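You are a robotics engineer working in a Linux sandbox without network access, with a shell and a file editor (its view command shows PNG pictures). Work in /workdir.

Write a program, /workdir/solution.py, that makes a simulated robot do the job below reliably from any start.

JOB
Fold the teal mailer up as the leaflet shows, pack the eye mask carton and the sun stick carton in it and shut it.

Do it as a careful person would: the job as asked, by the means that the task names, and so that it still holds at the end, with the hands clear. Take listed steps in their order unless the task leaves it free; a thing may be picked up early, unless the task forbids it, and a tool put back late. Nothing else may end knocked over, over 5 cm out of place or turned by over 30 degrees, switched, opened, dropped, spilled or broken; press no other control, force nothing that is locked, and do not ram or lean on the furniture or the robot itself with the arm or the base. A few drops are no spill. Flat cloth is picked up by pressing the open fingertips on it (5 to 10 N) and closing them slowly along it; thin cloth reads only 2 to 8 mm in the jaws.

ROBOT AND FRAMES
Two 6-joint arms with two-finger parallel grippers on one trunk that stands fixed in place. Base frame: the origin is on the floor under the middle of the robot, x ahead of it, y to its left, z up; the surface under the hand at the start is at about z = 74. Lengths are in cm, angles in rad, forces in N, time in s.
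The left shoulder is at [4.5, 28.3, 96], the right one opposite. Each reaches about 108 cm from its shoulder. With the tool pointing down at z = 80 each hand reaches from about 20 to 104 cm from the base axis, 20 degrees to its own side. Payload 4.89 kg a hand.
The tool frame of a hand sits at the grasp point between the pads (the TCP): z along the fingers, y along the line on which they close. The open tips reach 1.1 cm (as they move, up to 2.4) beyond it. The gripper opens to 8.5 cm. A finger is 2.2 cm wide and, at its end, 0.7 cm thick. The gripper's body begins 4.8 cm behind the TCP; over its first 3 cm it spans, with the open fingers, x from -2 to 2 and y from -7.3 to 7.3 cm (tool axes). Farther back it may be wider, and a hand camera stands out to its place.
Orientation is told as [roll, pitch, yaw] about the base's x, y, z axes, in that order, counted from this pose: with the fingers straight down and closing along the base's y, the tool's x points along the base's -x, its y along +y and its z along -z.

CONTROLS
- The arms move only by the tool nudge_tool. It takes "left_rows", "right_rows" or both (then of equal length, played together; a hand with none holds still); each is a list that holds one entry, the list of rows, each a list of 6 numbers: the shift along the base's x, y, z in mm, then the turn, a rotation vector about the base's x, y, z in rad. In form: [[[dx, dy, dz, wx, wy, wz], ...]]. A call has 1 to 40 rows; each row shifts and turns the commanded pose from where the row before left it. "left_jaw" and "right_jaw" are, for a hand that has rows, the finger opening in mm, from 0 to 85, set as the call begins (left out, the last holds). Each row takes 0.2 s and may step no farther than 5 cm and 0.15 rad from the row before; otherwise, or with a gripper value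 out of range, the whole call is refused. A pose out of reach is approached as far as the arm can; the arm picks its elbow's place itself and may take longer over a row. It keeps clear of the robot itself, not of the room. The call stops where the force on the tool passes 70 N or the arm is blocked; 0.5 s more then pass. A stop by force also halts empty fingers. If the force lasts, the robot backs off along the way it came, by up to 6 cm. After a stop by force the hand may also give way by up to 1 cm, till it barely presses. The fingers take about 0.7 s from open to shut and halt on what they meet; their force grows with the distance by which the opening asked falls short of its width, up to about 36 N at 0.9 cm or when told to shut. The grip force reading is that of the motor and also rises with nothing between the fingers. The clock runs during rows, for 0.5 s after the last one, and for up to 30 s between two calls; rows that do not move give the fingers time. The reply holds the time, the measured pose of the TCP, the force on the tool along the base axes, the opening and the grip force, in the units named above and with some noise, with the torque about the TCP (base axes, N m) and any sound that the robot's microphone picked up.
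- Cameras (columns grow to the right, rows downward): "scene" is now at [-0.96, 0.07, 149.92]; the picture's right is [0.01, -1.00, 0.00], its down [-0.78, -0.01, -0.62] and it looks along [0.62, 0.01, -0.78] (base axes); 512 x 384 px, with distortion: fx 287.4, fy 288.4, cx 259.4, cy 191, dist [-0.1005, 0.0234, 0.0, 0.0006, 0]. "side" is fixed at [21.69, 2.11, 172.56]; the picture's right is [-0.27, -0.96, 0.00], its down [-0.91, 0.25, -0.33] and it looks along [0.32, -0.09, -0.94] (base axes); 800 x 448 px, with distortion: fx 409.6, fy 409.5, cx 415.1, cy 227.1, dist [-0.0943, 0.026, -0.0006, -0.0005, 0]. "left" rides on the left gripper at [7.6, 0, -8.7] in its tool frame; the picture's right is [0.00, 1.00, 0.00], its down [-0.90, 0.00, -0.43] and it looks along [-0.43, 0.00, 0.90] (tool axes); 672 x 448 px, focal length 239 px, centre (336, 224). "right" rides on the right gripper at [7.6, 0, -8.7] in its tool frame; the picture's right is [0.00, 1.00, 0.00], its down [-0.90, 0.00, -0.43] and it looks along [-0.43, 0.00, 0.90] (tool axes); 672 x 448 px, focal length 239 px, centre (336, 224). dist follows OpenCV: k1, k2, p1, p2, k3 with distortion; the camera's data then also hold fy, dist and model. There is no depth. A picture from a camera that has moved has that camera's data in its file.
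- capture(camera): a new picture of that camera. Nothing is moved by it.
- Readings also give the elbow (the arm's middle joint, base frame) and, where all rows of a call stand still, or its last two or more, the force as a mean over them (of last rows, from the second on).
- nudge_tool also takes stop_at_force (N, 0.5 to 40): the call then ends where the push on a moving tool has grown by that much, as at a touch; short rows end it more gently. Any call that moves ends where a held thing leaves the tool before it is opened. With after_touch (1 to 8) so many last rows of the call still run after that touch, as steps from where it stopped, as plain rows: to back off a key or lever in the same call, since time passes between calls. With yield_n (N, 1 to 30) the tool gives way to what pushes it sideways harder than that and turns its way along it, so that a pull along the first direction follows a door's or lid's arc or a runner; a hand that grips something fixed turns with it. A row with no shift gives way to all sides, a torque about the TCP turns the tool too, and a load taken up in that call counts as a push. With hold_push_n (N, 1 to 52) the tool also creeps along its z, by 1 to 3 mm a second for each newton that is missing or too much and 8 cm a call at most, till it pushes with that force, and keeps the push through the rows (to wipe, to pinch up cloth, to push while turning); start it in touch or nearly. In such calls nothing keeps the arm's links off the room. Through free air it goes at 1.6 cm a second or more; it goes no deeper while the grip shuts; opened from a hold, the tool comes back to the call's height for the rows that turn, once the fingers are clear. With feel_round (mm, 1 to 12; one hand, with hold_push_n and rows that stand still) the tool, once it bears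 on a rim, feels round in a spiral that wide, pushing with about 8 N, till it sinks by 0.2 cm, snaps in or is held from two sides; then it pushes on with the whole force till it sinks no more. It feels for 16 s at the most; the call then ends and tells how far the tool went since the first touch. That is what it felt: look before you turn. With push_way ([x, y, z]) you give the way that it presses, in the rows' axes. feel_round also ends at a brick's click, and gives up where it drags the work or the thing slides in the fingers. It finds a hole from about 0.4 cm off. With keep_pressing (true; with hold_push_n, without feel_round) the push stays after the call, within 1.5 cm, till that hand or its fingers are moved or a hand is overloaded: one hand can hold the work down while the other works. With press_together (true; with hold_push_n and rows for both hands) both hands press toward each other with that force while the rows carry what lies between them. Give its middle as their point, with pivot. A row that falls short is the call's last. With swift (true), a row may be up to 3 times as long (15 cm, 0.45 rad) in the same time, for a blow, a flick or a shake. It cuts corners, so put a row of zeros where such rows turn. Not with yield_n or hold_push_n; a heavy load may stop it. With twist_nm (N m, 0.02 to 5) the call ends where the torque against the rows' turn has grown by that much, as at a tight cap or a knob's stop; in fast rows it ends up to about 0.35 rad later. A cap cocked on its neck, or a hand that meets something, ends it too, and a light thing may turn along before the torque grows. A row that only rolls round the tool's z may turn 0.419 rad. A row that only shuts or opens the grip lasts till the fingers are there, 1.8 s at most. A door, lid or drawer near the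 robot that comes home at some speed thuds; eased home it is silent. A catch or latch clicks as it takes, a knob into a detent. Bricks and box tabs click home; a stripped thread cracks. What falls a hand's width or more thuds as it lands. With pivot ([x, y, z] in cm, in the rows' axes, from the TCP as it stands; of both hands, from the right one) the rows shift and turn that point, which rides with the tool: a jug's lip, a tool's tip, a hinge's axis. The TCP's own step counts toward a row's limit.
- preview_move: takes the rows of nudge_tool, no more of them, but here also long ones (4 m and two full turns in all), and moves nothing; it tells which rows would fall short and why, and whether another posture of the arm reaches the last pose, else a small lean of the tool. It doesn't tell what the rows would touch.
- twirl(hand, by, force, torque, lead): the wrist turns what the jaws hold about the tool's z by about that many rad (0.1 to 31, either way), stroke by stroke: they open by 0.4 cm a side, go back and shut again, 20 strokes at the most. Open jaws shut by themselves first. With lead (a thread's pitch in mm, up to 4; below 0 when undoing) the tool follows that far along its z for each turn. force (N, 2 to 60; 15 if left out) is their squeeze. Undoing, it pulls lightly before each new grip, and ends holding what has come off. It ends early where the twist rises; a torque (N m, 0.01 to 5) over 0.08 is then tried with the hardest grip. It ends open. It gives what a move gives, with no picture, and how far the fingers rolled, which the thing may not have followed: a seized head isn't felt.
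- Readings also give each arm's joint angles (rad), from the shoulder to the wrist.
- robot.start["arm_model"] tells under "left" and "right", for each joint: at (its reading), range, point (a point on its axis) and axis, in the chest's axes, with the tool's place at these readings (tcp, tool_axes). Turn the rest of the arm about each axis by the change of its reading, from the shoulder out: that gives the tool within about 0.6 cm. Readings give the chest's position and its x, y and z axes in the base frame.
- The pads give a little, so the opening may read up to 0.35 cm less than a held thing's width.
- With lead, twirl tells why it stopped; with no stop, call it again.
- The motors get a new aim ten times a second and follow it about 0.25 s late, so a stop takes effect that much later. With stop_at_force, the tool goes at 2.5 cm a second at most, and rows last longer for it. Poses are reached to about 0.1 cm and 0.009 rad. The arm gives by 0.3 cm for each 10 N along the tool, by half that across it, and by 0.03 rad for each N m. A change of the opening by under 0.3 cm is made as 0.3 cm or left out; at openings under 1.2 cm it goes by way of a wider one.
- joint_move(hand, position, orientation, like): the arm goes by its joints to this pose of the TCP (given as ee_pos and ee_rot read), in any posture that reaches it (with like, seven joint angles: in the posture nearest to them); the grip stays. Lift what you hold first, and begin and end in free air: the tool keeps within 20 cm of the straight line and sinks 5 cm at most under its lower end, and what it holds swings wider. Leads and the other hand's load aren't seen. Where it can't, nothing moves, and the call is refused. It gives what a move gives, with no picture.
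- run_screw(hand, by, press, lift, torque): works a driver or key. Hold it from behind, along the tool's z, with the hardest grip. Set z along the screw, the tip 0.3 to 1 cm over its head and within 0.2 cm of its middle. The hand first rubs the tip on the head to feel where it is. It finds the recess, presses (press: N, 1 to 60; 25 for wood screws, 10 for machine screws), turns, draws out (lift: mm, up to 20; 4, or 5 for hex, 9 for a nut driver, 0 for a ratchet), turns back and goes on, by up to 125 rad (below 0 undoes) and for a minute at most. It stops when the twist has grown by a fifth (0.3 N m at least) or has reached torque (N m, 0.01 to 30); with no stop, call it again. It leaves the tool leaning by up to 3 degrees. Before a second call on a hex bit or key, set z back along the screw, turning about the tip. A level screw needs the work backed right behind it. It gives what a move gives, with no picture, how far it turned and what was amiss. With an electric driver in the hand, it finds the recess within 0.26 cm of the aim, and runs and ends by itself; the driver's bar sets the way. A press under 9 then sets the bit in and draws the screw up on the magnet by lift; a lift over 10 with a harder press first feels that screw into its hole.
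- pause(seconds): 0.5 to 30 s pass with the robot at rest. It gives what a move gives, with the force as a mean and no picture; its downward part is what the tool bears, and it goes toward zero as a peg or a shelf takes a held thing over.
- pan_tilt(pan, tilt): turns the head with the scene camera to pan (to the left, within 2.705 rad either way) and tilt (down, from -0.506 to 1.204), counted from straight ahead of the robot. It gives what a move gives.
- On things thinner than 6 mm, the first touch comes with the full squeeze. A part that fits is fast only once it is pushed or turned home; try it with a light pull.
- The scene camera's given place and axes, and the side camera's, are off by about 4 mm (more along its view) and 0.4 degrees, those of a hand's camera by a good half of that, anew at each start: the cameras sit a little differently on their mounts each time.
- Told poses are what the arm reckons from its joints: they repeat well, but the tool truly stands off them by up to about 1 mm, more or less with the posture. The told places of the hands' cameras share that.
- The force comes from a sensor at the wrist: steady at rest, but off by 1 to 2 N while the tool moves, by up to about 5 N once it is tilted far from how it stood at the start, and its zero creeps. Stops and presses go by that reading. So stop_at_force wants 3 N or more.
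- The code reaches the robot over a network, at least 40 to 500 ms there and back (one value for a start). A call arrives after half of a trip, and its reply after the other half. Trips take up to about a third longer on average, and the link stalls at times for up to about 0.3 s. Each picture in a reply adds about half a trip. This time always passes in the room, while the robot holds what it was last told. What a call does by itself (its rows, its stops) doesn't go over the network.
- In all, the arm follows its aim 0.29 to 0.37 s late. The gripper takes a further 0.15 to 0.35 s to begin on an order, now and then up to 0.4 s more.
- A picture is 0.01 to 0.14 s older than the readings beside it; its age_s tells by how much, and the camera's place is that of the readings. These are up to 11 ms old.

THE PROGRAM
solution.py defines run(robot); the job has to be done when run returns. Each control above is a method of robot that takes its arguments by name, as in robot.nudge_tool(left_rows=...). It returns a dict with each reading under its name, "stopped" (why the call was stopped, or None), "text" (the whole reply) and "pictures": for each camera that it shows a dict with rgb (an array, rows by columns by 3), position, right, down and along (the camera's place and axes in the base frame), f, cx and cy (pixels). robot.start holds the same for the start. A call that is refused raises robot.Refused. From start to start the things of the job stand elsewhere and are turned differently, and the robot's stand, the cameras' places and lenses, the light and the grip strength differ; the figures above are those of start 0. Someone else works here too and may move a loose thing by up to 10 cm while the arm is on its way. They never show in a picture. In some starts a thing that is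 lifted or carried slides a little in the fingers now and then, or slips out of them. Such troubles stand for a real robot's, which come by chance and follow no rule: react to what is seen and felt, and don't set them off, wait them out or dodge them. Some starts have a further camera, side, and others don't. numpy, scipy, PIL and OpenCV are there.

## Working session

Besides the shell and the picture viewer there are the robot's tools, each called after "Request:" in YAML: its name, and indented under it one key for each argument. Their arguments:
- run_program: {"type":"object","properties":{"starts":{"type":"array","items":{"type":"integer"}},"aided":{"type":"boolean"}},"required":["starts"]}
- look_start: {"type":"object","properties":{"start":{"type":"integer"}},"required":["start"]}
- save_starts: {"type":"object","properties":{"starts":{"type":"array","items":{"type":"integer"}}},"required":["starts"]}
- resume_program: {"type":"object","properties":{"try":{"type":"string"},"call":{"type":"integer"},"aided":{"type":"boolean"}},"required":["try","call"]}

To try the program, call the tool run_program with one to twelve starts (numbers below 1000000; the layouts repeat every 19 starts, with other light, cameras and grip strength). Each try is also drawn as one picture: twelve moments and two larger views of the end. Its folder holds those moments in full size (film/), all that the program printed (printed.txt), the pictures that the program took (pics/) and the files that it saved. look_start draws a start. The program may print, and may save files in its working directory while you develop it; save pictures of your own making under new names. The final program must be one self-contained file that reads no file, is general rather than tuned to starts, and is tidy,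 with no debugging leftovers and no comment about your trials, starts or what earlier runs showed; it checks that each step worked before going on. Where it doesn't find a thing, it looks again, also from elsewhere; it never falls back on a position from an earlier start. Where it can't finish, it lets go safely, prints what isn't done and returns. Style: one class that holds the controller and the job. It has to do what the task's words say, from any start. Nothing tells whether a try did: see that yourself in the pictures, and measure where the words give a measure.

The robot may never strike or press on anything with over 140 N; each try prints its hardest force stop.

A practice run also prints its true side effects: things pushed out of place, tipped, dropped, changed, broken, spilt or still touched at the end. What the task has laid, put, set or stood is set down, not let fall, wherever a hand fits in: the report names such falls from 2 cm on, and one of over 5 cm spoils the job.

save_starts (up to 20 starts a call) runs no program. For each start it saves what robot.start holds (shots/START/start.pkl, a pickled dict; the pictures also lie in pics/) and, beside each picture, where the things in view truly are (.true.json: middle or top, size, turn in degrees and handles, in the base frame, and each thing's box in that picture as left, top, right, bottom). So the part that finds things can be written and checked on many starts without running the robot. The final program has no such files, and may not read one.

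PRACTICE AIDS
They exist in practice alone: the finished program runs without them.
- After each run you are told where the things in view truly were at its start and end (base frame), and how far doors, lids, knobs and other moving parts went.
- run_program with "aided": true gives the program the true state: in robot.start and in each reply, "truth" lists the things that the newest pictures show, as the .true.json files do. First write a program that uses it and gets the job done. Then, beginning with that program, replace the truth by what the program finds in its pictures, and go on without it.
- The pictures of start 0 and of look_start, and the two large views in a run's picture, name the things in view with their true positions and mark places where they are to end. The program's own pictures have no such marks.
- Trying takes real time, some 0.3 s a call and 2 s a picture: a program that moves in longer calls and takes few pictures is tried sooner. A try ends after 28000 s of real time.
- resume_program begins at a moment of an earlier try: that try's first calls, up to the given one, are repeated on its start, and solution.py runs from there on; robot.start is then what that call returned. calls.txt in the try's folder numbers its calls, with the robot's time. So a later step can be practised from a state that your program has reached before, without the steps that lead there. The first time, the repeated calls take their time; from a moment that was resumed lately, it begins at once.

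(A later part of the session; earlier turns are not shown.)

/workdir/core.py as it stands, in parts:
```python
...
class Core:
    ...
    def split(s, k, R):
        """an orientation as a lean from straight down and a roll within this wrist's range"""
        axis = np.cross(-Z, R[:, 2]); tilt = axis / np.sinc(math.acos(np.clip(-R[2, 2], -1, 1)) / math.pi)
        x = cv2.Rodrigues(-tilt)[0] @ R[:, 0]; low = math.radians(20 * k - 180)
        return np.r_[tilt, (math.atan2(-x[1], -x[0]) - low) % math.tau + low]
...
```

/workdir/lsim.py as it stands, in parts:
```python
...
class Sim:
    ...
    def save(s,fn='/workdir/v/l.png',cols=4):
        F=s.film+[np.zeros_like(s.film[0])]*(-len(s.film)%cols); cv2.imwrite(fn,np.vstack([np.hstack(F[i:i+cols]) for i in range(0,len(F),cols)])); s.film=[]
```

View /workdir/runs/054_start141/film.png

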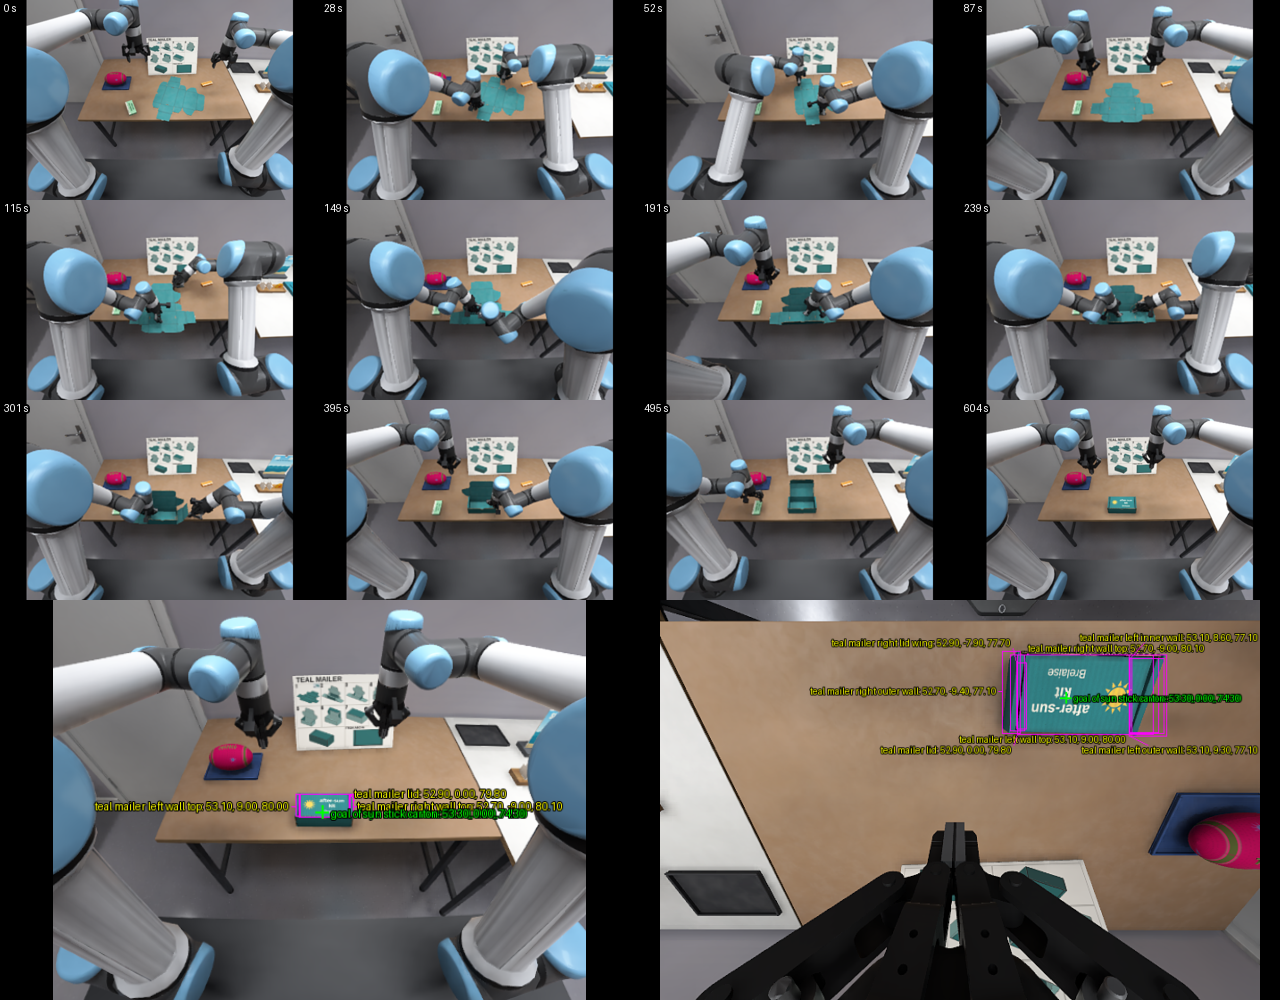

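```bash
cd /workdir && ls runs/054_start141 && tail -62 runs/054_start141/calls.txt | cut -c1-200; ls -d runs/05[0-4]_* | tr '\n' ' '
```

```text
calls.txt
film
film.png
pics
printed.txt
solution.py
226 487.7 s nudge_tool
227 490.1 s nudge_tool
228 491.3 s pause
229 491.5 s capture
230 491.8 s capture
231 494.8 s nudge_tool
232 495.0 s capture
233 497.4 s nudge_tool
234 498.4 s nudge_tool
235 500.9 s nudge_tool
236 501.0 s capture
237 507.8 s nudge_tool
238 507.9 s capture
239 510.3 s nudge_tool
240 512.3 s nudge_tool
241 514.5 s nudge_tool
242 518.3 s nudge_tool
243 519.5 s pause
244 519.7 s capture
245 520.0 s capture
246 525.3 s nudge_tool
247 525.4 s capture
248 527.0 s nudge_tool
249 528.0 s nudge_tool
250 530.2 s nudge_tool
251 532.4 s nudge_tool
252 533.6 s nudge_tool
253 534.6 s nudge_tool
254 534.8 s capture
255 537.0 s nudge_tool
256 537.2 s capture
257 538.8 s nudge_tool
258 539.8 s nudge_tool
259 542.0 s nudge_tool
260 542.2 s capture
261 548.3 s nudge_tool
262 548.5 s capture
263 550.8 s nudge_tool
264 552.8 s nudge_tool
265 555.9 s nudge_tool
266 559.7 s nudge_tool
267 560.9 s pause
268 561.1 s capture
269 561.4 s capture
270 564.1 s nudge_tool
271 565.7 s nudge_tool
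272 570.5 s nudge_tool
273 571.7 s pause
274 575.3 s nudge_tool
275 579.8 s nudge_tool
276 581.4 s nudge_tool
277 583.4 s nudge_tool
278 587.0 s pause
279 588.9 s nudge_tool
280 590.3 s nudge_tool
281 592.1 s nudge_tool
282 596.8 s pause
283 598.8 s nudge_tool
284 602.4 s nudge_tool
285 603.6 s pause
286 603.7 s capture
287 604.0 s capture
runs/050_start114 runs/050_start115 runs/050_start116 runs/050_start117 runs/050_start118 runs/050_start119 runs/050_start120 runs/050_start121 runs/050_start122 runs/050_start123 runs/050_start124 runs/050_start125 runs/051_start126 runs/051_start127 runs/051_start128 runs/051_start129 runs/051_start130 runs/051_start131 runs/051_start132 runs/051_start133 runs/051_start134 runs/051_start135 runs/051_start136 runs/051_start137 runs/052_start126 runs/052_start134 runs/053_start126 runs/053_start132 runs/053_start134 runs/053_start70 runs/054_start138 runs/054_start139 runs/054_start140 runs/054_start141 runs/054_start142 runs/054_start143 
```

```bash
cd /workdir && ls runs/054_start141/pics | tail -30 | tr '\n' ' '; echo; python3 - <<'E'
import glob,re
for d in sorted(glob.glob('runs/050_*')+glob.glob('runs/051_*')+glob.glob('runs/054_*')):
    L=[l.split() for l in open(d+'/calls.txt') if l[0].isdigit()]
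    s=''.join({'nudge_tool':'n','capture':'c','pause':'p'}.get(l[-1],'?') for l in L)
    parts=s.split('pcc')
    print(d[-8:], len(s), ' | '.join(parts[-5:-2]))
E
```

```text
271_right.json 271_right.png 273_left.json 273_left.png 278_left.json 278_left.png 280_left.json 280_left.png 286_left.json 286_left.png 287_right.json 287_right.png 290_right.json 290_right.png 297_right.json 297_right.png 299_right.json 299_right.png 303_right.json 303_right.png 305_right.json 305_right.png 312_left.json 312_left.png 313_right.json 313_right.png 331_left.json 331_left.png 332_right.json 332_right.png 
start114 265 nnnnnnnnpnnnnnnnnnnnnpnnnnnnnnnnn | ncnnncncnnnn | ncnnncncnnnn
start115 239 nnnnnnnnpnnnnnnnnnnnnpnnnnnnnnnnn | ncnnncncnnnn | ncnnncncnnnn
start116 243 nnnnnnnnpnnnnnnnnnnnnpnnnnnnnnnnn | ncnnncncnnnn | ncnnncncnnnn
start117 241 nnnnnnnnpnnnnnnnnnnnnpnnnnnnnnnnn | ncnnncncnnnn | ncncnnncncnnnn
start118 240 nnnnnnnnpnnnnnnnnnnnnpnnnnnnnnnnn | ncnnncncnnnn | ncnnncncnnnn
start119 250 nnnnnnnnpnnnnnnnnnnnnpnnnnnnnnnnn | ncnnncncnnnn | ncnnncncnnnn
start120 253 nnnnnnnnpnnnnnnnnnnnnpnnnnnnnnnnn | ncnnncncnnnn | ncnnncncnnnn
start121 238 nnnnnnnnpnnnnnnnnnnnnpnnnnnnnnnnn | ncnnncncnnnn | ncnnncncnnnn
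start122 275 nnnnnnnnpnnnnnnnnnnnnnpnnnnnnnnnnn | ncnnncncnnnn | ncnnncncnnnn
start123 239 nnnnnnnnpnnnnnnnnnnnnpnnnnnnnnnnn | ncnnncncnnnn | ncnnncncnnnn
start124 251 nnnnnnnnpnnnnnnnnnnnnpnnnnnnnnnnn | ncnnncncnnnn | ncnnncncnnnn
start125 251 nnnnnnnnpnnnnnnnnnnnnpnnnnnnnnnnn | ncnnncncnnnn | ncnnncncnnnn
start126 264 nnnnnnnnpnnnnnnnnnnnnpnnnnnnnnnnn | ncnnncncnnnn | ncnnncncnnnn
start127 251 nnnnnnnnpnnnnnnnnnnnnpnnnnnnnnnnn | ncnnncncnnnn | ncnnncncnnnn
start128 240 nnnnnnnnpnnnnnnnnnnnnpnnnnnnnnnnn | ncnnncncnnnn | ncnnncncnnnn
start129 240 nnnnnnnnpnnnnnnnnnnnnpnnnnnnnnnnn | ncnnncncnnnn | ncnnncncnnnn
start130 267 ncnnncnn | n | ncnnncncnnnn
start131 251 nnnnnnnnpnnnnnnnnnnnnpnnnnnnnnnnn | ncnnncncnnnn | ncnnncncnnnn
start132 259 nnnnnnnnpnnnnnnnnnnnnpnnnnnnnnnnn | ncnnncncnnnn | ncnnncncnnnn
start133 263 nnnnnnnnpnnnnnnnnnnnnpnnnnnnnnnnn | ncnnncncnnnn | ncnnncncnnnn
start134 272 n | ncnnncncnnnn | ncncncnnncncnnnn
start135 240 nnnnnnnnpnnnnnnnnnnnnpnnnnnnnnnnn | ncnnncncnnnn | ncnnncncnnnn
start136 240 nnnnnnnnpnnnnnnnnnnnnpnnnnnnnnnnn | ncnnncncnnnn | ncnnncncnnnn
start137 240 nnnnnnnnpnnnnnnnnnnnnpnnnnnnnnnnn | ncnnncncnnnn | ncnnncncnnnn
start138 251 nnnnnnnnpnnnnnnnnnnnnpnnnnnnnnnnn | ncnnncncnnnn | ncnnncncnnnn
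start139 257 ncn | ncnnncncnnnn | ncnnncncnnnn
start140 239 nnnnnnnnpnnnnnnnnnnnnpnnnnnnnnnnn | ncnnncncnnnn | ncnnncncnnnn
start141 287 nnnnnnnnnpnnnnnnnnnnnnpnnnnnnnnnnn | ncnnncncnnnn | ncnnnnnncncnnncncnnnn
start142 239 nnnnnnnnpnnnnnnnnnnnnpnnnnnnnnnnn | ncnnncncnnnn | ncnnncncnnnn
start143 253 nnnnnnnnpnnnnnnnnnnnnpnnnnnnnnnnn | ncnnncncnnnn | ncnnncncnnnn
```

```bash
cd /workdir && python3 - <<'E'
import glob
for d in ['runs/051_start130','runs/051_start134','runs/054_start139','runs/054_start141']:
    L=[l.split() for l in open(d+'/calls.txt') if l[0].isdigit()]
    s=''.join({'nudge_tool':'n','capture':'c','pause':'p'}.get(l[-1],'?') for l in L)
    print(d[-8:], ' | '.join(s.split('pcc')[-8:]))
    print('   ', open(d+'/printed.txt').read().strip().replace('\n',' / ')[:400])
    print('   ', ' '.join(sorted(p.split('/')[-1][:-4] for p in glob.glob(d+'/pics/*.png'))[-20:]))
E
python3 - <<'E'
from PIL import Image, ImageDraw
import glob
def sheet(items,out,cols=4):
    W,H=448,299
    im=Image.new('RGB',(cols*W,((len(items)+cols-1)//cols)*H))
    for i,p in enumerate(items):
        a=Image.open(p).convert('RGB').resize((W,H)); ImageDraw.Draw(a).text((4,4),p.split('/')[1][-3:]+' '+p.split('/')[-1],fill='yellow')
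        im.paste(a,((i%cols)*W,(i//cols)*H))
    im.save(out)
P=lambda d:sorted(glob.glob(d+'/pics/*.png'))
sheet(P('runs/051_start130')[-18:-2],'v/end130.png')
sheet(P('runs/054_start141')[-9:-5]+P('runs/054_start139')[-20:-8],'v/end141_139.png')
E
```

```text
start130 nnnnnnnnnnnnnnnnnnnnnnnnnn | nnnnnnnnpnnnnnnnnnnnnpnnnnnnnnnnn | ncnnncncnnnn | ncnnncnn | n | ncnnncncnnnn | nnnpnnnnpnnnpnn | 
    The mailer is folded, packed and shut.
    239_left 240_right 243_left 247_left 249_left 255_left 256_right 259_right 263_right 267_left 268_right 271_left 272_right 274_right 279_right 281_right 287_left 288_right 307_left 308_right
start134 nnnnnnnnnnnnnnnnnnnnnnnnnn | nnnnnnnnpnnnnnnnnnnnnpnnnnnnnnnnn | ncnnncnn | n | ncnnncncnnnn | ncncncnnncncnnnn | nnnpnnnnpnnnpnn | 
    Looking again, as the robot stopped in row 30 (right hand): the force on the tool passed its limit at 70 N (the readings are from after the stop); the commanded pose is now the measured one. / The mailer is folded, packed and shut.
    243_left 247_left 251_left 252_right 255_left 256_right 258_left 263_left 265_left 271_left 272_right 274_right 276_right 278_right 283_right 285_right 291_left 292_right 311_left 312_right
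start139 nnnnnnnnnnnnnnnnnnnnnnnnnnnnn | nnnnnnnnnnnnnnnnnnnnnnnnnn | nnnnnnnnpnnnnnnnnnnnnpnnnnnnnnnnn | ncn | ncnnncncnnnn | ncnnncncnnnn | nnnpnnnnpnnnpnn | 
    The mailer is folded, packed and shut.
    172_right 203_left 204_right 243_left 244_right 246_left 250_left 251_right 253_left 257_left 259_left 266_left 267_right 269_right 273_right 275_right 282_left 283_right 301_left 302_right
start141 nnnnpnnnpnnnnnnnn | nnnnnnnnnnnnnnnnnnnnnnnnnnnnn | nnnnnnnnnnnnnnnnnnnnnnnnnnn | nnnnnnnnnpnnnnnnnnnnnnpnnnnnnnnnnn | ncnnncncnnnn | ncnnnnnncncnnncncnnnn | nnnpnnnnpnnnpnn | 
    The mailer is folded, packed and shut.
    196_left 197_right 229_left 230_right 270_left 271_right 273_left 278_left 280_left 286_left 287_right 290_right 297_right 299_right 303_right 305_right 312_left 313_right 331_left 332_right
```

View /workdir/v/end130.png

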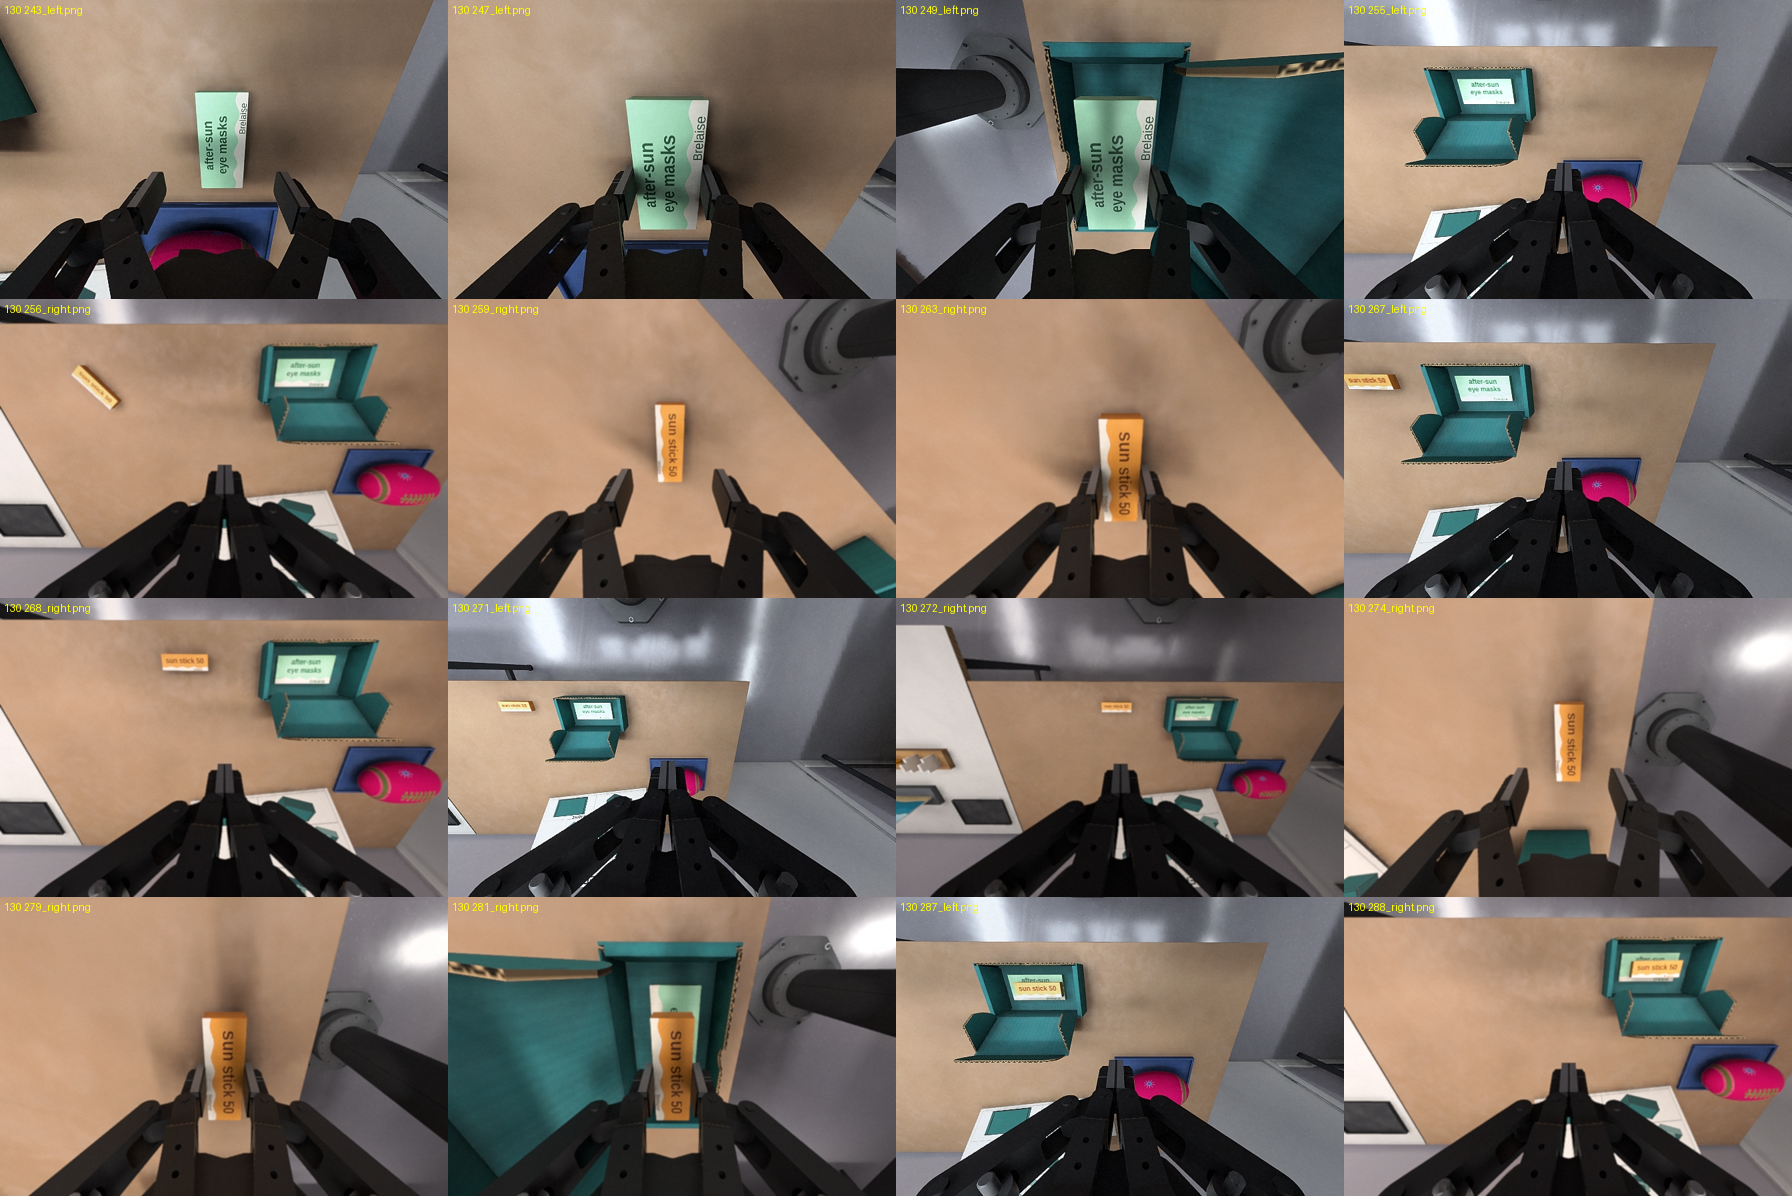

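View /workdir/v/end141_139.png

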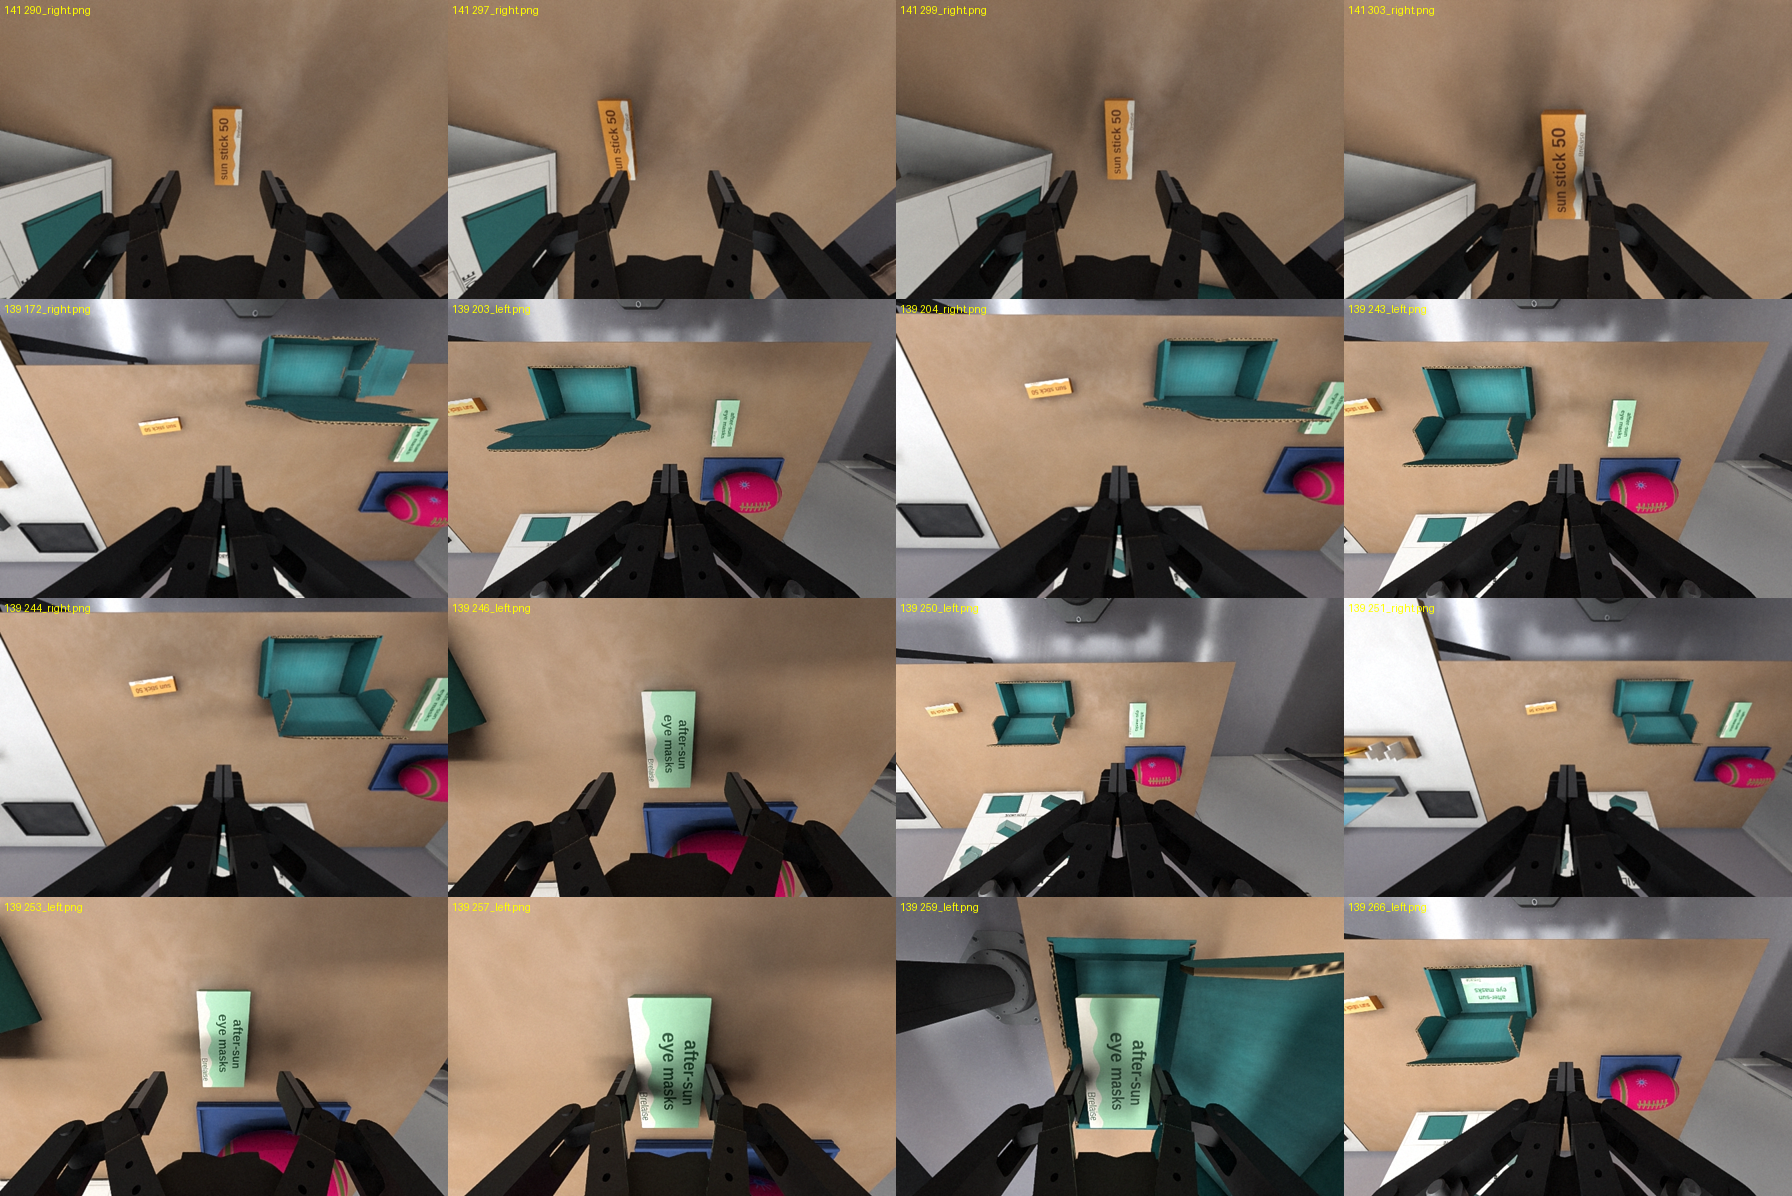

